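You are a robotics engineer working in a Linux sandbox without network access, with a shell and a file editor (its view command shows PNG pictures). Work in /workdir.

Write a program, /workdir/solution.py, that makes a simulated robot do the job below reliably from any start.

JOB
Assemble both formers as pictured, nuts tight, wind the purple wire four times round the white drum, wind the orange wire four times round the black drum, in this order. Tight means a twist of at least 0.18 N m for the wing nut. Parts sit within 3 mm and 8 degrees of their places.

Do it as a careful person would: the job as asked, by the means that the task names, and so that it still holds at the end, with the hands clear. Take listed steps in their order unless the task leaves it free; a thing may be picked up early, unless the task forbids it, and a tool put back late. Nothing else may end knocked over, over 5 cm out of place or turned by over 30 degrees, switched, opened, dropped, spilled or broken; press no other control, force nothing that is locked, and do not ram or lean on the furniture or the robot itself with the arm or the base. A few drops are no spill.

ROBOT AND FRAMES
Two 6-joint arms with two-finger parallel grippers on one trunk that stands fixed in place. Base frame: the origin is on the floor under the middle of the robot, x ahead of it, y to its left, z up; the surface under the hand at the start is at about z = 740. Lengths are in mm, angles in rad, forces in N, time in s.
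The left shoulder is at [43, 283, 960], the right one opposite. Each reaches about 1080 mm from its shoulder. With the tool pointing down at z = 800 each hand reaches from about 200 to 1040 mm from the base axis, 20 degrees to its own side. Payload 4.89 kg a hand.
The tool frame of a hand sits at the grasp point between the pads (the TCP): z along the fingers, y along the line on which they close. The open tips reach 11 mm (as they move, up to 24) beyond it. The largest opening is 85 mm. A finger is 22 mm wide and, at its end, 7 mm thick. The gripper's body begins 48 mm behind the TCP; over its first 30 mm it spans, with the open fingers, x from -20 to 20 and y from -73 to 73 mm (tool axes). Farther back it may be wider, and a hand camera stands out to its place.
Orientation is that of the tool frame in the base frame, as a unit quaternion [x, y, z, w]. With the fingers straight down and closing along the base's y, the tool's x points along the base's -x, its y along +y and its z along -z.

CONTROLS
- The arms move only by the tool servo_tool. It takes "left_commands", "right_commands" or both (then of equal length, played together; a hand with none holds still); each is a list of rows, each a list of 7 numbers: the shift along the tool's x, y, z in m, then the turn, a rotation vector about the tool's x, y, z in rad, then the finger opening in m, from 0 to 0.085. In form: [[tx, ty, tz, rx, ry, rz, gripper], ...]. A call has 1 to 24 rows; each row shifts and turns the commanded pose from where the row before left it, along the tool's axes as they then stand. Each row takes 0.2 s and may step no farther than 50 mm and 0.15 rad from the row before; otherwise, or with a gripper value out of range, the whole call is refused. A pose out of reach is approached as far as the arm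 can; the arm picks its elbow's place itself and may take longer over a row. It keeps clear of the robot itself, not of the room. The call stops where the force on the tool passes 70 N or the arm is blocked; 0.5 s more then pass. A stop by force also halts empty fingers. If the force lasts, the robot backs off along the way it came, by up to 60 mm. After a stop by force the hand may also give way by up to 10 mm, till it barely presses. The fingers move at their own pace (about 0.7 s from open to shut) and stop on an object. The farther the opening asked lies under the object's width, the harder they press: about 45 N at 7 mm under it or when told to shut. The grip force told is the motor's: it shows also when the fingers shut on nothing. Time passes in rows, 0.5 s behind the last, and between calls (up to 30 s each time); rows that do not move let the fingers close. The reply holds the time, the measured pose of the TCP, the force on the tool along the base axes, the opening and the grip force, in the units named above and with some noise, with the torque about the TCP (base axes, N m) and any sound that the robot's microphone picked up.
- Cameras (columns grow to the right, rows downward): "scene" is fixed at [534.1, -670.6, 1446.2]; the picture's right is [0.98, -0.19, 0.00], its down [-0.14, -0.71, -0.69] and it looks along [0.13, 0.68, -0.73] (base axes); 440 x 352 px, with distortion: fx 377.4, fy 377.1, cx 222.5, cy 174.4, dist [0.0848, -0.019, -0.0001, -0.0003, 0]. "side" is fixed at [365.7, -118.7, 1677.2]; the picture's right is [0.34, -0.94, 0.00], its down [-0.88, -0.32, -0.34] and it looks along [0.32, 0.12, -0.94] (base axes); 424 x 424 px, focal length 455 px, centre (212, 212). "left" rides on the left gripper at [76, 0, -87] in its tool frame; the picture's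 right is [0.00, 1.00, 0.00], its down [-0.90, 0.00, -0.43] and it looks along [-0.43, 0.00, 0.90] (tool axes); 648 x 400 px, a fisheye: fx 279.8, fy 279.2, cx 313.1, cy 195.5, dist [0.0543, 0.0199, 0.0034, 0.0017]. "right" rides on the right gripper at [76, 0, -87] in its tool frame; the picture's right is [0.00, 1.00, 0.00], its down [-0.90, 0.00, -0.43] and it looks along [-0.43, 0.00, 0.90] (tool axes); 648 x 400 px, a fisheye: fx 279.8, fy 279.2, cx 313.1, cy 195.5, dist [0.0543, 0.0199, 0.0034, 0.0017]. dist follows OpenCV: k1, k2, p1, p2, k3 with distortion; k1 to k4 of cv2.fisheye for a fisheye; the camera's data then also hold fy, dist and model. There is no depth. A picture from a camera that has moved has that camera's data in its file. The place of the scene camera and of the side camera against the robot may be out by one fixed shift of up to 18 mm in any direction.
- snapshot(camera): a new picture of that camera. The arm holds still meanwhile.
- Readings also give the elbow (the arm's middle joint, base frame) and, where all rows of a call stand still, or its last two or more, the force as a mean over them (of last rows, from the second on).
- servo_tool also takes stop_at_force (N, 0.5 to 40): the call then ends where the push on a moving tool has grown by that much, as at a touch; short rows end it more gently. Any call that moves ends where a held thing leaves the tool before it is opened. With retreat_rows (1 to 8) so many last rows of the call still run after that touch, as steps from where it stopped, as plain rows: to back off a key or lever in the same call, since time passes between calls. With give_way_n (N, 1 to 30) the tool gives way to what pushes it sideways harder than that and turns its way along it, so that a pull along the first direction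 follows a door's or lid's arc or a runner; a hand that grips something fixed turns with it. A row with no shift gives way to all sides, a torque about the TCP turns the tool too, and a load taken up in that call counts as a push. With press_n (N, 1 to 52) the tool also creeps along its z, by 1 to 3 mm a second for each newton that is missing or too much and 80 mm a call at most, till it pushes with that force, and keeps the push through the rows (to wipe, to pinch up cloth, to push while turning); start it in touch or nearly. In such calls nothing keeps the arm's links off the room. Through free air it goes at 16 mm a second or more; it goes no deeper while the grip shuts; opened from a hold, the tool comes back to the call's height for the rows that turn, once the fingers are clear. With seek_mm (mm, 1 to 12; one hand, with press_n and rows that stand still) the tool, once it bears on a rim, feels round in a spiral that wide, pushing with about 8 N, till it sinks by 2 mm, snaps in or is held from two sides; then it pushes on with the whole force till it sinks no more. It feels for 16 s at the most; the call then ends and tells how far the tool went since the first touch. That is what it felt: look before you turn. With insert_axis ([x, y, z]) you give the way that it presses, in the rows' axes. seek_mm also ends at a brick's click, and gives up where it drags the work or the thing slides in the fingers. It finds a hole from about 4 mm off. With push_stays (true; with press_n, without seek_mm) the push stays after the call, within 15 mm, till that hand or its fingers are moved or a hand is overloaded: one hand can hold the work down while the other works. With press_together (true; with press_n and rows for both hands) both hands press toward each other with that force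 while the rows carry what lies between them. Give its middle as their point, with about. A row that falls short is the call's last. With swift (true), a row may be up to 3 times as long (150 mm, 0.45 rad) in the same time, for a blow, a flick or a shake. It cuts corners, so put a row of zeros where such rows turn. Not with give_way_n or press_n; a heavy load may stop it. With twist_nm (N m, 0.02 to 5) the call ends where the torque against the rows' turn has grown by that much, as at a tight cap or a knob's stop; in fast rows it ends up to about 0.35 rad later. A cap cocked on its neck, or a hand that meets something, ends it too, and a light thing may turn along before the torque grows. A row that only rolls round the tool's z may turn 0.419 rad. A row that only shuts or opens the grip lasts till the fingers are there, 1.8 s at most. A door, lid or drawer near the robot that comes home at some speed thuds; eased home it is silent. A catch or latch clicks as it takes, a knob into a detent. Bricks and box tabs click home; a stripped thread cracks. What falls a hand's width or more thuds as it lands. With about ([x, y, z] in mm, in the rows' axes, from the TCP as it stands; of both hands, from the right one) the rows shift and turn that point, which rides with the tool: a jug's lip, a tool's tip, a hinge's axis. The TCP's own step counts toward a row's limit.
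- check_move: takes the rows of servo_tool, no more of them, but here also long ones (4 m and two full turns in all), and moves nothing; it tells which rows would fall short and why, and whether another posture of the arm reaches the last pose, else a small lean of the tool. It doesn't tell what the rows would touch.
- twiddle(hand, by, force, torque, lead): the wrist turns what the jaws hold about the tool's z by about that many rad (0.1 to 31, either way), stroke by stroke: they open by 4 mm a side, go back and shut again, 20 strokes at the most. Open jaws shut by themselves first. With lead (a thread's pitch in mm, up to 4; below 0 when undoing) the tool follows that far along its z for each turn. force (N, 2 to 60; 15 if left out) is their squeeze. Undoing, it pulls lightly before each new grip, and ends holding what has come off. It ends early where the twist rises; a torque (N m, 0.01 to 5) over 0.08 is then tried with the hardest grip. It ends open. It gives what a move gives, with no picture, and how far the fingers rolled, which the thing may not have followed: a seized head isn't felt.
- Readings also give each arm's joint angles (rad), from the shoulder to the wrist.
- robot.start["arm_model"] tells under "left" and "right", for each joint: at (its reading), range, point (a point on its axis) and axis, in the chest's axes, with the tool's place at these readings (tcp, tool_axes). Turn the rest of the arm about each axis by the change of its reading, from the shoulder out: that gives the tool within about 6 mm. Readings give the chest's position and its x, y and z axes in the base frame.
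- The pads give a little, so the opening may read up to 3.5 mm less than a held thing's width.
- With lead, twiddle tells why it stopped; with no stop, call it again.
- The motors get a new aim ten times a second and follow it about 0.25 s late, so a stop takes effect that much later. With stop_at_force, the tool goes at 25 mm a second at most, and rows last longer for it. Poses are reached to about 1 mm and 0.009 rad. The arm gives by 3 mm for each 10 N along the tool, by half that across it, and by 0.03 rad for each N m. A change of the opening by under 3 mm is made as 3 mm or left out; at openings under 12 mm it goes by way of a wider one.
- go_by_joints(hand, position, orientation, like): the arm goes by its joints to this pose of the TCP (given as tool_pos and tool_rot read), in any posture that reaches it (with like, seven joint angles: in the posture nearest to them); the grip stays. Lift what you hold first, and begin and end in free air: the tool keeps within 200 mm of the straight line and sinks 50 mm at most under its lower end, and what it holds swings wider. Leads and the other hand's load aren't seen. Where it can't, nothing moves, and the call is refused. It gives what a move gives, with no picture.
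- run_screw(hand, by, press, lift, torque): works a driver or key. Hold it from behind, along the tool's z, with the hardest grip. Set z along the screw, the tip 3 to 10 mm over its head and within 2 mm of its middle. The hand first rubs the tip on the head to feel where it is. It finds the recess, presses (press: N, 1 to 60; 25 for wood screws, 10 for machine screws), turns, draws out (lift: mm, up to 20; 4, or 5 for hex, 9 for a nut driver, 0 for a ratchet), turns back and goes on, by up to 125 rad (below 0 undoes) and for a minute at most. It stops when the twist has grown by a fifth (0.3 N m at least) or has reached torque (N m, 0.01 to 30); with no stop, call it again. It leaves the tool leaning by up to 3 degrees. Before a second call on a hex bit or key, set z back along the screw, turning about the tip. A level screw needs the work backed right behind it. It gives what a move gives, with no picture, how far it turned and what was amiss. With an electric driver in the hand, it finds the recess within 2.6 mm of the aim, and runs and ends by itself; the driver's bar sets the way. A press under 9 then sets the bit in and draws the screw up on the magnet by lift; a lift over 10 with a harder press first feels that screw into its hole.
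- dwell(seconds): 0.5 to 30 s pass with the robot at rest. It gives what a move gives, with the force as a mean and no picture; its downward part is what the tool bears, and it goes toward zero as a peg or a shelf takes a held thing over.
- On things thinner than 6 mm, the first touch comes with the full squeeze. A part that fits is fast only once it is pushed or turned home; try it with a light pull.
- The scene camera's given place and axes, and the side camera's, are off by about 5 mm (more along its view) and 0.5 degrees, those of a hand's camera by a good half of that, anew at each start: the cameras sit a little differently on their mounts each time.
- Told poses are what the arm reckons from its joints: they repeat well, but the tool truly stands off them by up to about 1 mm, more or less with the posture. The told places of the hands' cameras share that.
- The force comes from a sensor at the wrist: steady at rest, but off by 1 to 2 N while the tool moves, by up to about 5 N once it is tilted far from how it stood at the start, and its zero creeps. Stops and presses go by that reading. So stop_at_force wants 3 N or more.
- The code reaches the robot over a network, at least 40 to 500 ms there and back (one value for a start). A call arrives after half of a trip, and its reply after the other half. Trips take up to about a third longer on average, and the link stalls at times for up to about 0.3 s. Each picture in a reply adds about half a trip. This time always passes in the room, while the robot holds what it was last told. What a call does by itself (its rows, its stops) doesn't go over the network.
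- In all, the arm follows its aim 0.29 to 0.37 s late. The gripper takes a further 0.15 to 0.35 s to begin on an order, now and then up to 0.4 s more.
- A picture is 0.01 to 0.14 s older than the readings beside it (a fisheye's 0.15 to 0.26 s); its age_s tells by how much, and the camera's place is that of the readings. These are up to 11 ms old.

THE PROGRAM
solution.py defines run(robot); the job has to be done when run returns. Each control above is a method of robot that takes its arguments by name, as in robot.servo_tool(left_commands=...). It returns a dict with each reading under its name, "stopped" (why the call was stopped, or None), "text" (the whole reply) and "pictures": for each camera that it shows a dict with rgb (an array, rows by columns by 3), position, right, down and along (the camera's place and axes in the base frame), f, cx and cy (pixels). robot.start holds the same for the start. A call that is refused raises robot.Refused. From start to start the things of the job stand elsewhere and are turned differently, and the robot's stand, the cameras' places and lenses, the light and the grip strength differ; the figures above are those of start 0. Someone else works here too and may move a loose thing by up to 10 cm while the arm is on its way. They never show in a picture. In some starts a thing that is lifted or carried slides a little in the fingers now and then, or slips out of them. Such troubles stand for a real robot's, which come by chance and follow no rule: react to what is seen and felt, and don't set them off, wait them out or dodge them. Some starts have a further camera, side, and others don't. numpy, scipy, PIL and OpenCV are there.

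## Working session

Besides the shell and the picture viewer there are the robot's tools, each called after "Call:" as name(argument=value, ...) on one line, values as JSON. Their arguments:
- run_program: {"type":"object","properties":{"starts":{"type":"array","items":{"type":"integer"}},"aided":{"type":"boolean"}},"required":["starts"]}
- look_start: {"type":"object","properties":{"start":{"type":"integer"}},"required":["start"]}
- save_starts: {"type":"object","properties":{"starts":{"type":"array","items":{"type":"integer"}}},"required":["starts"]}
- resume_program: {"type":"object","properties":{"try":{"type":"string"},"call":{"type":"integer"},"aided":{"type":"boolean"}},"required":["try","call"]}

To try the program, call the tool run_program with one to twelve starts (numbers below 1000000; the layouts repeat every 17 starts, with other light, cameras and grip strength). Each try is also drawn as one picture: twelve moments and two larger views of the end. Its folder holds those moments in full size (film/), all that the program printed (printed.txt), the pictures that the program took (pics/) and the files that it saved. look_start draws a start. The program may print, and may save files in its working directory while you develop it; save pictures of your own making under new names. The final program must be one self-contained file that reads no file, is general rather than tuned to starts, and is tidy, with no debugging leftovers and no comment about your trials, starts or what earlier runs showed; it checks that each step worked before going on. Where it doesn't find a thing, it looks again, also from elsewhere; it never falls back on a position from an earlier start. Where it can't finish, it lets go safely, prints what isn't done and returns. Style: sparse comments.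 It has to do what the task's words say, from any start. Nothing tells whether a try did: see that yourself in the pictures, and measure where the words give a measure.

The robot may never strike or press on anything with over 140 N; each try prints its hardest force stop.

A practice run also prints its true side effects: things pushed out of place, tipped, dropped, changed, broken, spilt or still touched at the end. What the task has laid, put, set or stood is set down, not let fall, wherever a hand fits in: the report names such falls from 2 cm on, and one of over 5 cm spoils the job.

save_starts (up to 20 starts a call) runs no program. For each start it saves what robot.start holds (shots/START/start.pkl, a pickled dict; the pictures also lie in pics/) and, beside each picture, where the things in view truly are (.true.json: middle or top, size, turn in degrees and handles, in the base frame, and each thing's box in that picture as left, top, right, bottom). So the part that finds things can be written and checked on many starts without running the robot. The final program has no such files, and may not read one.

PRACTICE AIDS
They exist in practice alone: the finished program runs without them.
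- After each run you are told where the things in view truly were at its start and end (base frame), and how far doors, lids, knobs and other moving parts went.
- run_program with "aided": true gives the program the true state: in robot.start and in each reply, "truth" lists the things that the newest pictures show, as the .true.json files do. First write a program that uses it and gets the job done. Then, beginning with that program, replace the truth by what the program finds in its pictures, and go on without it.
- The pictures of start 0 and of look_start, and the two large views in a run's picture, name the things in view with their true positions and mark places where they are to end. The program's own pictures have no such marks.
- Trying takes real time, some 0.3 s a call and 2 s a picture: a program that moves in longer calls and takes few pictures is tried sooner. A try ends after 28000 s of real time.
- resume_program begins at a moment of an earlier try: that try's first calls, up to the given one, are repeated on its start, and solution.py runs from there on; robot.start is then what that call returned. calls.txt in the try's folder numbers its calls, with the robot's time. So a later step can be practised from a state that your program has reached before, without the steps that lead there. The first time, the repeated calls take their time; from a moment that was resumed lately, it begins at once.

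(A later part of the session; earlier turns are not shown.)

```bash
cd /workdir && wc -l src/*.py && cat src/core.py
```

```text
  251 src/core.py
  157 src/dev.py
  779 src/job.py
  437 src/vision.py
 1624 total
"""Assembles two coil formers and winds a wire four times round each drum."""
from dataclasses import dataclass
from functools import partial
from itertools import product

import cv2
import numpy as np
from scipy import ndimage
from scipy.optimize import least_squares
from scipy.sparse.csgraph import dijkstra
from scipy.spatial import cKDTree
from scipy.spatial.transform import Rotation

PI = np.pi
rad = np.radians
UP = np.array([0.0, 0.0, 1.0])

# Heights above the table, in mm.
PLATE_TOP, FLANGE_TOP, SHOULDER, STUD_TOP = 8.0, 14.0, 68.0, 82.0
NUT_START, TRAVEL = 75.0, 150.0

PITCH = 1.25  # mm, of the studs
TIGHT = 0.4  # N m
SQUEEZE = 6.0  # mm by which the fingers are told to close under a part's width
STUB = 52  # mm of wire left beyond the middle of the fingers that pick it up
LAST_TURN = 4.42  # turns of the hand that leave four on the drum


class Trouble(Exception):
    """A step that did not work."""


def wrap(angle, period=2 * PI):
    return (angle + period / 2) % period - period / 2


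def heading(angle):
    return np.array([np.cos(angle), np.sin(angle), 0.0])


def about_z(angle):
    return Rotation.from_rotvec([0, 0, angle]).as_matrix()


def at(xy, z):
    return np.array([xy[0], xy[1], z], float)


def attitude(yaw, lean=(0.0, 0.0)):
    """Tool axes with the fingers down; lean is the way they point, as long as their angle."""
    tip = Rotation.from_rotvec([lean[1], -lean[0], 0]).as_matrix()
    return tip @ about_z(yaw) @ np.diag([-1.0, 1.0, -1.0])


def tip_reach(gap):
    return np.interp(gap, [0, 14, 20, 40, 60, 85], [23.9, 24.4, 24.2, 22.5, 18.9, 10.9])


class View:
    """A picture of a hand camera, with the camera's place corrected by the arm's calibration."""

    def __init__(self, picture, arm):
        self.rgb = picture['rgb'].astype(np.float32)
        self.focal = np.array([picture['f'], picture.get('fy', picture['f'])])
        self.centre = np.array([picture['cx'], picture['cy']])
        self.k = picture['dist']
        self.told_place = np.array(picture['position'], float)
        u, _, v = np.linalg.svd(np.array([picture[a] for a in ('right', 'down', 'along')], float).T)
        self.told_axes = u @ v
        self.tcp, self.tool, self.gap = arm.pos.copy(), arm.rot.copy(), arm.gap
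        self.correct(arm.camera_error)
        self.clear = self._clear_of_hand()
        self.balance(arm.table_colour)

    def correct(self, error):
        self.place = self.told_place + self.told_axes @ error[:3]
        self.axes = self.told_axes @ Rotation.from_rotvec(error[3:]).as_matrix()

    def balance(self, table_colour):
        self.tone = self.rgb * (100 / table_colour).astype(np.float32)

    def _distort(self, t):
        return t * (1 + t**2 * (self.k[0] + t**2 * (self.k[1] + t**2 * (self.k[2] + t**2 * self.k[3]))))

    def project(self, points):
        q = (points - self.place) @ self.axes
        r = np.hypot(q[..., 0], q[..., 1]) + 1e-9
        scale = self._distort(np.arctan2(r, q[..., 2])) / r
        return self.centre + self.focal * q[..., :2] * scale[..., None]

    def _clear_of_hand(self):
        rows, cols = np.indices(self.rgb.shape[:2])
        r = np.hypot((cols - self.centre[0]) / self.focal[0], (rows - self.centre[1]) / self.focal[1])
        clear = (r < 1.1).astype(np.uint8)
        g, tip = self.gap / 2, tip_reach(self.gap)
        pad = [(g, tip), (g + 8, tip), (g + 15, tip - 18), (g + 15, tip - 39), (g, tip - 39)]
        inner = [(g + 4, tip - 39), (g + 16, tip - 39), (26, -75), (8, -75)]
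        outer = [(g + 10, tip - 38), (g + 30, tip - 42), (68, -72), (30, -72)]
        palm = [(0, -55), (30, -55), (30, -75), (0, -75)]
        for side in (-1, 1):
            for outline, half in ((pad, 12), (inner, 20), (outer, 15), (palm, 21)):
                corners = np.array([(x, side * y, z) for y, z in outline for x in (-half, half)], float)
                pixels = self.project(self.tcp + corners @ self.tool.T)
                cv2.fillConvexPoly(clear, cv2.convexHull(pixels.round().astype(np.int32)), 0)
        return cv2.erode(clear, np.ones((5, 5), np.uint8), borderValue=0)

    def sample(self, points, image=None):
        """The colours at a two-dimensional array of points, and which of them are in view."""
        pixels = self.project(points).astype(np.float32)
        values = cv2.remap(self.rgb if image is None else image, pixels, None, cv2.INTER_CUBIC)
        return values, cv2.remap(self.clear, pixels, None, cv2.INTER_NEAREST) > 0


class Arm:
    CAMERA = np.array([76.0, 0.0, -87.0])

    def __init__(self, robot, name):
        self.robot, self.name = robot, name
        self.side = 1.0 if name == 'left' else -1.0
        self.base = np.array([60.0, 420.0 * self.side, 960.0])
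        self.camera_error, self.table_colour = np.zeros(6), np.full(3, 125.0)
        self.read(robot.start)
        self.opening = min(self.gap, 85.0)

    def read(self, reply):
        self.reply = reply
        self.pos = np.array(reply[self.name + '_tool_pos'], float)
        self.rot = Rotation.from_quat(reply[self.name + '_tool_rot']).as_matrix()
        self.gap = reply[self.name + '_finger_gap']
        self.force = np.array(reply[self.name + '_force'], float)
        self.twist = reply[self.name + '_ft_torque'][2]
        self.stopped = reply.get('stopped') or ''
        self.yaw, self.lean = self.split(self.pos, self.rot)

    def split(self, pos, rot):
        """The yaw, within half a turn of the arm's plane, and the lean of a tool pose."""
        z = rot[:, 2]
        lean = z[:2] * np.arccos(min(1.0, -z[2])) / max(np.hypot(z[0], z[1]), 1e-9)
        upright = attitude(0.0, lean).T @ rot
        pan = self.posture(pos, rot)[1]
        return pan + wrap(-np.arctan2(upright[1, 0], upright[0, 0]) - pan), lean

    def posture(self, pos, rot):
        """Where the wrist is against the shoulder (out, up), the direction of the arm's plane, and its last joint's angle."""
        wrist = pos - 242 * rot[:, 2] - self.base
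        pan = np.arctan2(wrist[1], wrist[0]) + self.side * np.arcsin(min(1.0, 134 / np.hypot(*wrist[:2])))
        link = np.cross(rot[:, 2], heading(pan + PI / 2))
        link /= np.linalg.norm(link)
        joint = wrist - 100 * link
        return (joint @ heading(pan), joint[2]), pan, np.arctan2(-link @ rot[:, 1], -link @ rot[:, 0])

    def reaches(self, pos, yaw, lean=(0.0, 0.0)):
        (out, up), pan, roll = self.posture(pos, attitude(yaw, lean))
        return 200 < np.hypot(out, up) < 807 and up > -105 and abs(roll) < 2.9 and abs(yaw - pan) < PI

    def near(self, pos, yaw, lean):
        """The point, drawn towards the shoulder by up to 30 mm if it is out of reach."""
        points = [pos - at(back * self.outward(pos), 0) for back in (0, 10, 20, 30)]
        return next((point for point in points if self.reaches(point, yaw, lean)), points[-1])

    def outward(self, point):
        d = point[:2] - self.base[:2]
        return d / np.linalg.norm(d)

    def pan(self, point):
        return self.posture(at(point, 900), attitude(0.0))[1]

    def play(self, rows, **options):
        for i in range(0, len(rows), 24):
            self.read(self.robot.servo_tool(**{self.name + '_commands': rows[i:i + 24]}, **options))
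            if 'left the tool' in self.stopped:
                raise Trouble('what the %s hand held slipped out' % self.name)
            if 'out of reach' in self.reply['text']:
                raise Trouble('the %s hand could not reach its aim' % self.name)
            if self.stopped:
                return False
        return True

    def rows_through(self, poses, step):
        """Rows through poses (position, yaw, lean), the first being where the tool is."""
        rows = []
        for (p0, yaw0, lean0), (p1, yaw1, lean1) in zip(poses, poses[1:]):
            turn = np.hypot(yaw1 - yaw0, np.linalg.norm(lean1 - lean0))
            n = int(max(1, np.ceil(np.linalg.norm(p1 - p0) / step), np.ceil(turn / 0.135)))
            axes = [attitude(yaw0 + (yaw1 - yaw0) * f, lean0 + (lean1 - lean0) * f) for f in np.linspace(0, 1, n + 1)]
            for a, b in zip(axes, axes[1:]):
                shift = a.T @ (p1 - p0) / n / 1000
                rows.append([*shift, *Rotation.from_matrix(a.T @ b).as_rotvec(), self.opening / 1000])
        return rows

    def follow(self, poses, step=42.0, **options):
        """Goes through poses from the measured one; False if the force stopped it on the way."""
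        poses = [(self.pos, self.yaw, self.lean)] + [(np.array(p, float), y, np.array(l, float)) for p, y, l in poses]
        return self.play(self.rows_through(poses, step), **options)

    def move(self, pos, yaw=None, lean=None, opening=None, step=42.0, within=3.0):
        goal = (pos, self.yaw if yaw is None else yaw, self.lean if lean is None else lean)
        if opening is not None:
            self.opening = opening
        for _ in range(3):
            if not self.follow([goal], step):
                raise Trouble('the %s hand was stopped: %s' % (self.name, self.stopped))
            askew = np.hypot(self.yaw - goal[1], np.linalg.norm(self.lean - goal[2]))
            if np.linalg.norm(self.pos - pos) < within and askew < 0.008 + 0.006 * within:
                break

    def rise(self, floor):
        if self.pos[2] < floor - 5:
            top = self.near(at(self.pos, floor), self.yaw, self.lean)
            knee = at(self.pos, min(self.pos[2] + 25, floor - 2))
            self.follow([(pos, self.yaw, self.lean) for pos in (knee, top)], 25.0)

    def travel(self, pos, yaw, lean, floor, opening=None):
        """Goes to a pose by a way that stays above floor."""
        self.rise(floor)
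        if pos[2] < floor - 5:
            self.move(self.near(at(pos, floor), yaw, lean), yaw, lean, opening, within=8.0)
        self.move(pos, yaw, lean, opening)

    def lower(self, z, force=5.0, step=5.0):
        """Goes straight down to z; False if it touched something first."""
        return self.follow([(at(self.pos, z), self.yaw, self.lean)], step, stop_at_force=force)

    def still(self, rows=2):
        return [[0, 0, 0, 0, 0, 0, self.opening / 1000]] * rows

    def roll(self, angle, pace):
        """Rows that turn the tool about its z, clockwise as seen from above."""
        n = int(abs(angle) / pace) + 1
        return [[0, 0, 0, 0, 0, angle / n, self.opening / 1000]] * n

    def grip(self, opening):
        self.opening = opening
        self.play(self.still(1))

    def rest(self):
        self.read(self.robot.dwell(seconds=0.5))

    def look(self):
        self.rest()
        return View(self.robot.snapshot(camera=self.name)['pictures'][self.name], self)

    def viewpoint(self, target, distance, yaw=0.0, lean=None):
        """A pose in reach that shows target from that distance, clear of the fingers in the picture."""
        offset = self.CAMERA + distance * np.array([-np.sin(0.2), 0, np.cos(0.2)])
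        for extra in rad(np.arange(0, 50, 7)):
            tilt = extra * self.outward(target) + (0 if lean is None else np.asarray(lean))
            pos = target - attitude(yaw, tilt) @ offset
            if self.reaches(pos, yaw, tilt):
                return pos, yaw, tilt
        return None
```

```bash
cd /workdir && cat src/vision.py
```

```text
def polygon(corners, z, sign, spacing=1.5, margin=1.0, closed=True):
    """Edge points of an anticlockwise outline: x, y, z, outward normal, and +1 where the inside is brighter."""
    corners, rows = np.array(corners, float), []
    for a, b in list(zip(corners, np.roll(corners, -1, 0)))[:None if closed else -1]:
        length = np.linalg.norm(b - a)
        way = (b - a) / length
        for s in np.linspace(margin, length - margin, max(2, int(length / spacing))):
            rows.append([*(a + s * way), z, way[1], -way[0], 0, sign])
    return np.array(rows)


def box(x, y, half_x, half_y):
    return [(x - half_x, y - half_y), (x + half_x, y - half_y), (x + half_x, y + half_y), (x - half_x, y + half_y)]


def circle(x, y, radius, z, sign, spacing=1.5):
    angles = np.linspace(0, 2 * PI, 4 * int(np.ceil(PI * radius / 2 / spacing)), endpoint=False)
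    return np.array([[x + radius * c, y + radius * s, z, c, s, 0, sign] for c, s in zip(np.cos(angles), np.sin(angles))])


def repeated(edges, times):
    turns = [about_z(2 * PI * k / times).T for k in range(times)]
    return np.vstack([np.hstack([edges[:, :3] @ t, edges[:, 3:6] @ t, edges[:, 6:]]) for t in turns])


def axes_of(pose):
    """A pose is a position, a yaw, and tilts about the part's own x and y."""
    return about_z(pose[3]) @ Rotation.from_rotvec([pose[4], pose[5], 0]).as_matrix()


def placed(edges, pose):
    axes = axes_of(pose)
    return np.hstack([pose[:3] + edges[:, :3] @ axes.T, edges[:, 3:6] @ axes.T, edges[:, 6:]])


def cast(points, eye, level):
    return eye[:2] + (points[:, :2] - eye[:2]) * (eye[2] - level) / (eye[2] - points[:, 2:])


def faces(view, edges):
    """Which edges have their wall turned to the camera."""
    return ((view.place - edges[:, :3]) * edges[:, 3:6]).sum(1) > 0


def plan(centre, half, step, z):
    """A level grid of points whose rows run along x and whose columns run along y."""
    x, y = (c + step * np.arange(-int(h / step), int(h / step) + 1) for c, h in zip(centre, half))
    return np.dstack([*np.meshgrid(x, y, indexing='ij'), np.full((len(x), len(y)), float(z))])


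def slopes(views, channel, grid, floor):
    """Direction fields of the edges on a plan, and its mean brightness, over the views that show each cell."""
    total, weight = np.zeros((5,) + grid.shape[:2], np.float32), np.full(grid.shape[:2], 1e-3, np.float32)
    for view in views:
        values, seen = view.sample(grid, channel(view))
        u, v = np.gradient(cv2.GaussianBlur(values, (0, 0), 0.8))
        size = np.hypot(u, v) + floor
        u, v = u / size, v / size
        way = view.place - grid
        trust = cv2.erode(seen.astype(np.float32), np.ones((5, 5))) * (300 * way[..., 2] / (way**2).sum(2))**2
        total += trust * np.array([u, v, u * u - v * v, 2 * u * v, values])
        weight += trust
    return total / weight


def match(fields, edges, step, yaws):
    """At each cell of a plan: how well the edges agree with the fields, and at which yaw."""
    n = int(np.hypot(edges[:, 0], edges[:, 1]).max() / step) + 2
    best, turn = np.full(fields[0].shape, -1.0), np.zeros(fields[0].shape)
    for yaw in yaws:
        x, y, _, nx, ny, _, sign = placed(edges, np.array([0, 0, 0, yaw, 0, 0])).T
        cells = (np.round(x / step).astype(int) + n, np.round(y / step).astype(int) + n)
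        either, score = sign == 0, 0
        for field, weight in zip(fields, (-sign * nx, -sign * ny, either * (nx * nx - ny * ny), either * 2 * nx * ny)):
            if weight.any():
                kernel = np.zeros((2 * n + 1, 2 * n + 1), np.float32)
                np.add.at(kernel, cells, weight / len(edges))
                score = score + cv2.filter2D(field, -1, kernel, borderType=cv2.BORDER_CONSTANT)
        turn[score > best] = yaw
        best = np.maximum(best, score)
    return best, turn


def find_edges(view, image, edges, reach):
    """For each edge point: whether a step in brightness lies near it, its pixel, and the picture's direction across it."""
    points, normals, signs = edges[:, :3], edges[:, 3:6], edges[:, 6:]
    pixels = view.project(points)
    along = view.project(points + 0.1 * np.cross(UP, normals)) - pixels
    across = along[:, ::-1] * [1, -1] / np.linalg.norm(along, axis=1, keepdims=True)
    scale = ((view.project(points + 0.1 * normals) - pixels) * across).sum(1) / 0.1
    across *= np.sign(scale)[:, None]
    reach = np.maximum(reach * np.abs(scale), 1.2)
    offsets = 0.5 * np.arange(-int(2 * reach.max()) - 2, int(2 * reach.max()) + 3)
    line = (pixels[:, None] + offsets[:, None] * across[:, None]).astype(np.float32)
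    profile = cv2.remap(image, line, None, cv2.INTER_CUBIC)
    slope = ndimage.gaussian_filter1d(profile, 1.6, axis=1, order=1, mode='nearest')
    slope = np.where(signs == 0, np.abs(slope), -signs * slope)
    near = np.abs(offsets) <= reach[:, None]
    k, rows = np.argmax(np.where(near, slope, -np.inf), 1), np.arange(len(edges))
    a, b, c = slope[rows, k - 1], slope[rows, k], slope[rows, k + 1]
    seen = ((cv2.remap(view.clear, line, None, cv2.INTER_NEAREST) > 0) | ~near).all(1)
    good = seen & (b >= a) & (b > c) & (b > 0.4 + 0.01 * profile[rows, k])
    shift = offsets[k] + 0.25 * (a - c) / np.where(good, a - 2 * b + c, 1)
    return good, pixels + shift[:, None] * across, across, seen


def fit(views, channel, outline, pose, spread, reaches, camera=None):
    """Fits a pose, and on request the camera's error, to the edges of outline(view, pose) in the views.

    Gives the pose, the share of the visible edge that was confirmed, and the camera's error."""
    start = np.concatenate([pose, [0.0], np.zeros(6) if camera is None else camera])
    prior = np.concatenate([pose, np.zeros(7)])
    spread = np.concatenate([spread, [0.5], np.zeros(6) if camera is None else CAMERA_SPREAD])
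    free, state = spread > 0, start.copy()

    def misfit(values):
        state[free] = values
        errors = []
        for view, edges, pixels, across in found:
            if camera is not None:
                view.correct(state[7:])
            miss = ((view.project(placed(edges, state)[:, :3]) - pixels) * across).sum(1)
            errors.append((miss + state[6] * edges[:, 6]) / 0.4)
        errors = np.concatenate(errors)
        return np.concatenate([errors / (1 + errors**2 / softness**2)**0.375, 2 * (values - prior[free]) / spread[free]])

    for reach in reaches:
        found, visible, softness = [], 0, 1 + reach
        for view in views:
            edges = outline(view, state[:6])
            good, pixels, across, seen = find_edges(view, channel(view), placed(edges, state), reach)
            found.append((view, edges[good], pixels[good], across[good]))
            visible += seen.sum()
        errors = misfit(least_squares(misfit, state[free], x_scale=spread[free], max_nfev=12).x)[:-free.sum()]
    return state[:6], (np.abs(errors) < 1.6).sum() / max(visible, 0.4 * len(edges)), state[7:]


CAMERA_SPREAD = np.array([3.0, 3.0, 3.0, 0.006, 0.006, 0.006])
POST_OFFSET, PLATE_HALF, FLANGE_RADIUS = 110.0, (58.4, 175.7), 49.3
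PLATE_RIM = polygon(box(0, 0, *PLATE_HALF), 7.1, -1, 5.0, 4.0)
FLANGES = np.vstack([circle(0, s * POST_OFFSET, FLANGE_RADIUS, 13.8, 1, 3.0) for s in (-1, 1)])
MARKS = np.vstack([circle(0, -POST_OFFSET, 26.85, 14.3, -1, 2.0)]
                  + [polygon(box(-40.1, s * 29.75, 8.1, 22.15), 8.2, 1, 2.0, 2.0) for s in (-1, 1)])


def plate_outline(view, pose):
    rim = PLATE_RIM.copy()
    rim[faces(view, placed(rim, pose)), 2] = 0.9
    return np.vstack([rim, FLANGES[~faces(view, placed(FLANGES, pose))], MARKS])


def find_plate(views, table):
    """The rough pose of the plate, with the large former on its +y side, or None."""
    grid = plan((750, 0), (380, 520), 3.0, table + PLATE_TOP)
    fields = slopes(views, lambda view: np.log((view.rgb[..., 0] + 8) / (view.rgb[..., 1] + 8)), grid, 0.02)
    score, turn = match(fields, np.vstack([PLATE_RIM, FLANGES]), 3.0, rad(np.arange(-90, 90, 3)))
    cell = np.unravel_index(score.argmax(), score.shape)
    pose = np.array([*grid[cell][:2], table, turn[cell], 0, 0])
    discs = [slopes(views, grey, placed(circle(0, s * POST_OFFSET, 20, FLANGE_TOP, 0), pose)[:, :3].reshape(4, -1, 3), 1)[4].mean()
             for s in (1, -1)]
    pose[3] += PI * (discs[0] < discs[1])
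    return pose if score[cell] > 0.3 else None


def grey(view):
    return view.tone.mean(2)


def shade(view, channel=grey):
    return np.log(channel(view).clip(0) + 10)


def red(view):
    return view.tone[..., 0].copy()


def yellow(view):
    return 60 + 0.5 * (view.tone[..., 0] + view.tone[..., 1]) - view.tone[..., 2]


def drum_edges(radius, sign, slot_half):
    rim = circle(0, 0, radius, 45, sign)
    slot = polygon([(radius - 1, slot_half[1]), (12.1, slot_half[0]), (12.1, -slot_half[0]), (radius - 1, -slot_half[1])],
                   45, sign, 1.2, closed=False)
    slots = repeated(slot * [1, 1, 1, 1, 1, 1, -1], 4)
    return np.vstack([rim[np.abs(rim[:, :2]).min(1) > 4.5], slots, polygon(box(0, 0, 6.4, 6.4), 45, -1, 0.8, 1.2)])


def lying_drum_edges(radius, sign, view, pose):
    """The outline of a drum on its side, cast from the camera on the level of its axis. A white one's ends are dull."""
    eye, rims = (view.place - pose[:3]) @ axes_of(pose), []
    for end in (1, -1):
        angles = np.arctan2(eye[1], eye[2] - radius) + end * np.linspace(-1.45, 1.45, 15)
        if sign < 0 and end * eye[0] > 22.5:
            angles = angles[::-1] + PI
        rims += [(22.5 * end, radius * np.sin(angle), radius * (1 + np.cos(angle))) for angle in angles]
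    return polygon(cast(np.array(rims), eye, radius), radius, sign, 2.0, 1.0)


def nut_pieces(pitch, roll):
    """The corners of the hub and the wings of a nut that has fallen towards +x, with the wings' tips at x = 0."""
    profile = ((8.6, -4.5), (13.3, 3.7), (20, 3.7), (20, -3.5), (13, -12.5), (9, -14.8))
    wing = np.array([(x, y, z) for y, z in profile for x in (-1.65, 1.65)])
    hub = np.vstack([circle(0, 0, 9, z, 0, 2.4)[:, :3] for z in (-16, -5)])
    pieces = [Rotation.from_euler('zy', [roll, pitch]).apply(piece) for piece in (hub, wing, wing * [1, -1, 1])]
    return [piece - np.vstack(pieces)[:, 2].min() * UP for piece in pieces]


def lying_nut_edges(pieces, view, pose):
    eye, outlines = (view.place - pose[:3]) @ axes_of(pose), []
    for piece in pieces:
        hull = cv2.convexHull(cast(piece, eye, 8.0).astype(np.float32))[:, 0]
        sides = hull - np.roll(hull, 1, 0)
        ends = np.cumsum(np.linalg.norm(sides, axis=1))
        s = np.arange(0.5, ends[-1], 1.2)
        i = np.searchsorted(ends, s)
        way = sides[i] / np.linalg.norm(sides[i], axis=1, keepdims=True)
        edges = np.column_stack([hull[i] - (ends[i] - s)[:, None] * way, 0 * s + 8, way[:, 1], -way[:, 0], 0 * s, 0 * s])
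        if outlines:
            edges = edges[((edges[:, None, :2] - outlines[0][:, :2]) * outlines[0][:, 3:5]).sum(2).max(1) > 0.8]
        outlines.append(edges)
    return np.vstack(outlines)


@dataclass(eq=False)
class Kind:
    """A kind of part. Heights count from its foot, and tones limit its face's brightness, the table's being 100.

    A hand may take it turned by the turns (in steps of 15 degrees), tilted along its x and heeled along its y.
    Taken by its ends, it has these: their middle's x, their distance, and the height for the finger tips."""
    name: str
    height: float
    face: float
    period: float
    edges: object
    channel: object
    tones: tuple
    cell: float
    discs: list
    width: float
    opening: float
    grip_height: float
    turns: tuple
    tilts: np.ndarray
    heels: tuple = (0.0,)
    grip_at: tuple = (0.0, 0.0)
    ends: tuple = None
    seat: float = 0.0
    upright: 'Kind' = None

    @property
    def sort(self):
        return self.upright or self


RING = circle(0, 0, 9.15, 11, 1, 1.0)
NUT_EDGES = np.vstack([circle(0, 0, 3.8, 11, -1, 0.7), RING[np.abs(RING[:, 1]) > 3.5],
                       repeated(polygon(box(16.3, 0, 3.3, 1.65), 20, 1, 1.0, 0.7), 2)])
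STAR_EDGES = np.vstack([repeated(polygon([(16, 0), (34.6, 23.3), (23.3, 34.6), (0, 16)], 9, 1, closed=False), 4),
                        polygon(box(0, 0, 6.4, 6.4), 9, -1, 0.8, 1.2)])
STEPS, HEELS = np.linspace(-1, 1, 9), (-0.35, -0.18, 0.0, 0.18, 0.35)
ANY, SQUARE = tuple(range(24)), (0, 6, 12, 18)
WHITE = Kind('white drum', 45, 45, PI / 2, drum_edges(27.0, 1, (2.45, 2.95)), grey, (100, 400), 1.5, [(0, 0, 27)],
             width=53.5, opening=72, grip_height=43, turns=ANY, tilts=0.6 * STEPS, seat=14)
BLACK = Kind('black drum', 45, 45, PI / 2, drum_edges(20.9, 0, (3.1, 3.2)), grey, (0, 85), 1.5, [(0, 0, 21)],
             width=41.5, opening=60, grip_height=44, turns=ANY, tilts=0.6 * STEPS, seat=14)
STAR = Kind('star', 9, 9, PI / 2, STAR_EDGES, yellow, (100, 400), 2.0, [(0, 0, 21)] + [(*xy, 13) for xy in box(0, 0, 22, 22)],
            width=48.5, opening=68, grip_height=22.3, turns=SQUARE, tilts=0.22 * STEPS, seat=59)
NUT = Kind('nut', 20, 11, PI, NUT_EDGES, grey, (40, 400), 1.0, [(0, 0, 9.5), (-14, 0, 6), (14, 0, 6)],
           width=18, opening=32, grip_height=27, turns=SQUARE, tilts=0.45 * STEPS, ends=(0, 40, 11.5), seat=68)
LYING_WHITE = Kind('toppled white drum', 54, 45, PI, partial(lying_drum_edges, 27, 1), grey, (115, 400), 3.0, [(0, 0, 35)],
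                   width=53.5, opening=72, grip_height=40, turns=SQUARE, tilts=0.6 * STEPS[4:], heels=HEELS,
                   ends=(0, 45, 19), upright=WHITE)
LYING_BLACK = Kind('toppled black drum', 42, 30, PI, partial(lying_drum_edges, 21, -1), grey, (0, 75), 3.0, [(0, 0, 31)],
                   width=41.5, opening=60, grip_height=36, turns=SQUARE, tilts=0.6 * STEPS[4:], heels=HEELS,
                   ends=(0, 45, 14), upright=BLACK)
LYING_NUTS = tuple(Kind('toppled nut', 18, 8, 2 * PI, partial(lying_nut_edges, nut_pieces(pitch, roll)), grey, (0, 400), 2.0,
                        [(-10, 0, 10), (-3, -13, 8), (-3, 13, 8)], width=width, opening=width + 12, grip_height=height,
                        grip_at=(-4, 12.6 * roll), turns=(6, 11, 12, 13, 18), tilts=0.3 * STEPS[4:], ends=(-8, 15, 4), upright=NUT)
                   for pitch, roll, width, height in ((PI / 2, 0.38, 28, 30.8), (PI / 2, -0.38, 28, 30.8), (2.25, 0, 40, 24.5)))
STANDING, LYING = (WHITE, BLACK, STAR, NUT), (LYING_WHITE, LYING_BLACK, *LYING_NUTS)


def refine(views, kind, pose, reaches=(3.0, 1.5, 1.0), spread=(5, 5, 0, 0.15, 0, 0)):
    """The fitted pose of a part, and the share of its edges that the views confirm."""
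    outline = kind.edges if kind.upright else lambda view, _: kind.edges
    return fit(views, kind.channel, outline, pose, np.array(spread, float), reaches)[:2]


def showing(views, point):
    return [view for view in views if view.sample(point[None, None])[1].all()]


def wing_yaw(views, pose):
    """The direction in which a nut's wing tips outshine what lies beside them."""
    yaws = np.arange(0, PI, rad(2))
    spots = np.array([(s * x, y, 20.0) for y in (0, -3.6, 3.6) for s in (-1, 1) for x in (14.5, 16.5, 18.5)])
    grid = np.array([pose[:3] + spots @ about_z(yaw).T for yaw in yaws])
    contrast = 0 * yaws
    for view in views:
        values, seen = view.sample(grid, grey(view))
        values = np.log(values.clip(0) + 10).reshape(-1, 3, 2, 3).mean(3)
        contrast += ((values[:, 0] - values[:, 1:].max(1)) * seen.reshape(-1, 3, 2, 3)[:, 0].all(2)).mean(1)
    return yaws[contrast.argmax()]


def peaks(score, least, apart, most):
    cells = np.argwhere((score > least) & (score == ndimage.maximum_filter(score, apart)))
    return sorted(map(tuple, cells), key=lambda cell: -score[cell])[:most]


def find_parts(views, kind, grid, least, check_tone=True, tilted=False):
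    """The merits and poses of the places on a plan at which at least that share of a part's edges is confirmed."""
    if kind.upright:
        return (find_lying_nuts if kind.upright is NUT else find_lying_drums)(views, kind, grid)
    fields = slopes(views, partial(shade, channel=kind.channel), grid + kind.face * UP, 0.025 * kind.cell)
    if kind is NUT:
        score, turn = match(fields, np.vstack([circle(0, 0, 3.8, 0, -1, 0.7), RING]), kind.cell, [0.0])
    else:
        score, turn = match(fields, kind.edges, kind.cell, np.arange(0, kind.period, rad(6)))
    if check_tone:
        ring = np.hypot(*np.meshgrid(*[np.arange(-12, 13) * kind.cell] * 2)) - (6.5 if kind is NUT else 11)
        ring = (np.abs(ring) < 1.5).astype(np.float32)
        tone = np.exp(cv2.filter2D(fields[4], -1, ring / ring.sum())) - 10
        score *= (kind.tones[0] < tone) & (tone < kind.tones[1])
    found = []
    for cell in peaks(score, 0.16 if tilted else 0.24, int(30 / kind.cell), 10 if tilted else 7):
        pose = np.array([*grid[cell], turn[cell], 0, 0])
        near = showing(views, pose[:3] + kind.face * UP)
        if not near:
            continue
        if kind is NUT:
            pose[3] = wing_yaw(near, pose)
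        pose, share = refine(near, kind, pose)
        if tilted and len(near) > 2:
            other, its_share = refine(near, kind, pose, (5, 4, 3, 1.5, 1), (6, 6, 8, 0.15, 0.25, 0.25))
            if its_share > max(share + 0.1, 0.52):
                pose, share = other, its_share
        if share >= least:
            found.append((share * score[cell], pose))
    return found


def find_lying_drums(views, kind, grid):
    tone = cv2.blur(slopes(views, grey, grid + kind.face * UP, 1.0)[4], (11, 11))
    contrast = np.abs(tone - cv2.blur(tone, (31, 31))) * (kind.tones[0] < tone) * (tone < kind.tones[1])
    found = []
    for cell in peaks(contrast, 8, 11, 10):
        near = showing(views, grid[cell] + kind.face * UP)
        for yaw in np.arange(6) * PI / 6 if near else ():
            pose, share = refine(near, kind, np.array([*grid[cell], yaw, 0, 0]), (10, 6, 3, 2), (15, 15, 5, 0.5, 0, 0.15))
            if share > 0.5:
                found.append((0.6 * share, pose))
    return found


def corners(views, grid):
    """How much most views show, round each cell of a plan, of edges that run in more than one direction."""
    maps = []
    for view in views:
        values, seen = view.sample(grid, shade(view))
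        u, v = np.gradient(cv2.GaussianBlur(values, (0, 0), 0.8))
        a, b, c = (cv2.GaussianBlur(p * q / (np.hypot(u, v) + 0.06)**2, (0, 0), 4) for p, q in ((u, u), (v, v), (u, v)))
        maps.append(np.ma.array(a + b - np.hypot(a - b, 2 * c), mask=ndimage.maximum_filter(~seen, 13)))
    return np.ma.median(np.ma.stack(maps), 0).filled(0)


def find_lying_nuts(views, kind, grid):
    found = []
    for cell in peaks(corners(views, grid + kind.face * UP), 0.15, 15, 14):
        centre = grid[cell] + kind.face * UP
        near = sorted(showing(views, centre), key=lambda view: np.linalg.norm(view.place - centre))[:6]
        patch = plan(centre, (42, 42), 1.0, centre[2])
        fields, options = [slopes([view], shade, patch, 0.012) for view in near], []
        for yaw in np.arange(24) * PI / 12 if near else ():
            pose = np.array([*grid[cell], yaw, 0, 0])
            score = np.mean([match(field, kind.edges(view, pose), 1.0, [yaw])[0] for view, field in zip(near, fields)], 0)
            score = score[24:-24, 24:-24]
            pose[:2] = patch[24:, 24:][np.unravel_index(score.argmax(), score.shape)][:2]
            options.append((score.max(), pose))
        for score, pose in sorted(options, key=lambda option: -option[0])[:2]:
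            pose, share = refine(near, kind, pose, (2, 1.5, 1), (3, 3, 2, 0.15, 0, 0))
            if share > 0.56:
                found.append((share * score, pose))
    return found


def find_leaflet(views, plate):
    """The x of the leaflet's foot, which is far off if there is none."""
    grid = plan(plate[:2] + [270, 0], (190, 480), 3.0, plate[2])
    edge = cv2.blur(slopes(views, grey, grid, 3.0)[0], (80, 1)).max(1)
    return grid[edge > max(0.5, 0.8 * edge.max()), 0, 0].min(initial=2000.0) - 5


def wire_ridges(view, colour, grid):
    """How strongly each cell of a plan shows a thin line of that colour, and which cells are in view."""
    values, seen = view.sample(grid, np.log(view.tone + 10) @ np.array(colour, np.float32))
    ground = cv2.morphologyEx(cv2.GaussianBlur(values, (0, 0), 1.5), cv2.MORPH_OPEN, np.ones((11, 11)))
    return cv2.GaussianBlur(values - ground, (0, 0), 1.0) * seen, seen


def wire_ends(view, colour, grid):
    """The wire's middle line from each end that is in view, as points 2 mm apart."""
    ridges, seen = wire_ridges(view, colour, grid)
    inside = ndimage.binary_erosion(seen, iterations=8)
    labels = ndimage.label(ridges > 0.07, np.ones((3, 3)))[0]
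    lines = []
    for label in np.flatnonzero(np.bincount(labels.ravel())[1:] > 150) + 1:
        cells = (labels == label) & (ridges > 0.35 * np.percentile(ridges[labels == label], 90))
        points, weights = grid[cells], ridges[cells]
        tree = cKDTree(points)
        links = tree.sparse_distance_matrix(tree, 3.0).tocsr()
        way = dijkstra(links, indices=weights.argmax())
        for _ in range(2):
            end = np.where(np.isfinite(way), way, -1).argmax()
            way = dijkstra(links, indices=end)
            linked = np.isfinite(way)
            bins = (way[linked] / 2).astype(int)
            if bins.max() > 35 and linked.sum() < 18 * bins.max() and inside[cells][end]:
                mass = np.bincount(bins, weights[linked])
                line = np.array([np.bincount(bins, (weights * c)[linked]) for c in points.T]).T[mass > 0]
                lines.append(line / mass[mass > 0, None])
    return lines


def shows_wire(view, colour, point, radius):
    """Whether a thin line of that colour passes a point within that radius."""
    tint = cv2.GaussianBlur(np.log(view.tone + 10) @ np.array(colour, np.float32), (0, 0), 0.8)
    ridges = cv2.morphologyEx(tint, cv2.MORPH_TOPHAT, np.ones((15, 15))) * view.clear
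    pixels = np.argwhere(ridges > 0.2)[:, ::-1]
    radius *= view.focal[0] / np.linalg.norm(point - view.place)
    return (np.linalg.norm(pixels - view.project(point), axis=1) < radius).sum() > radius


PURPLE, ORANGE = (0.4, -1.0, 0.6), (1.0, -0.35, -0.65)
```

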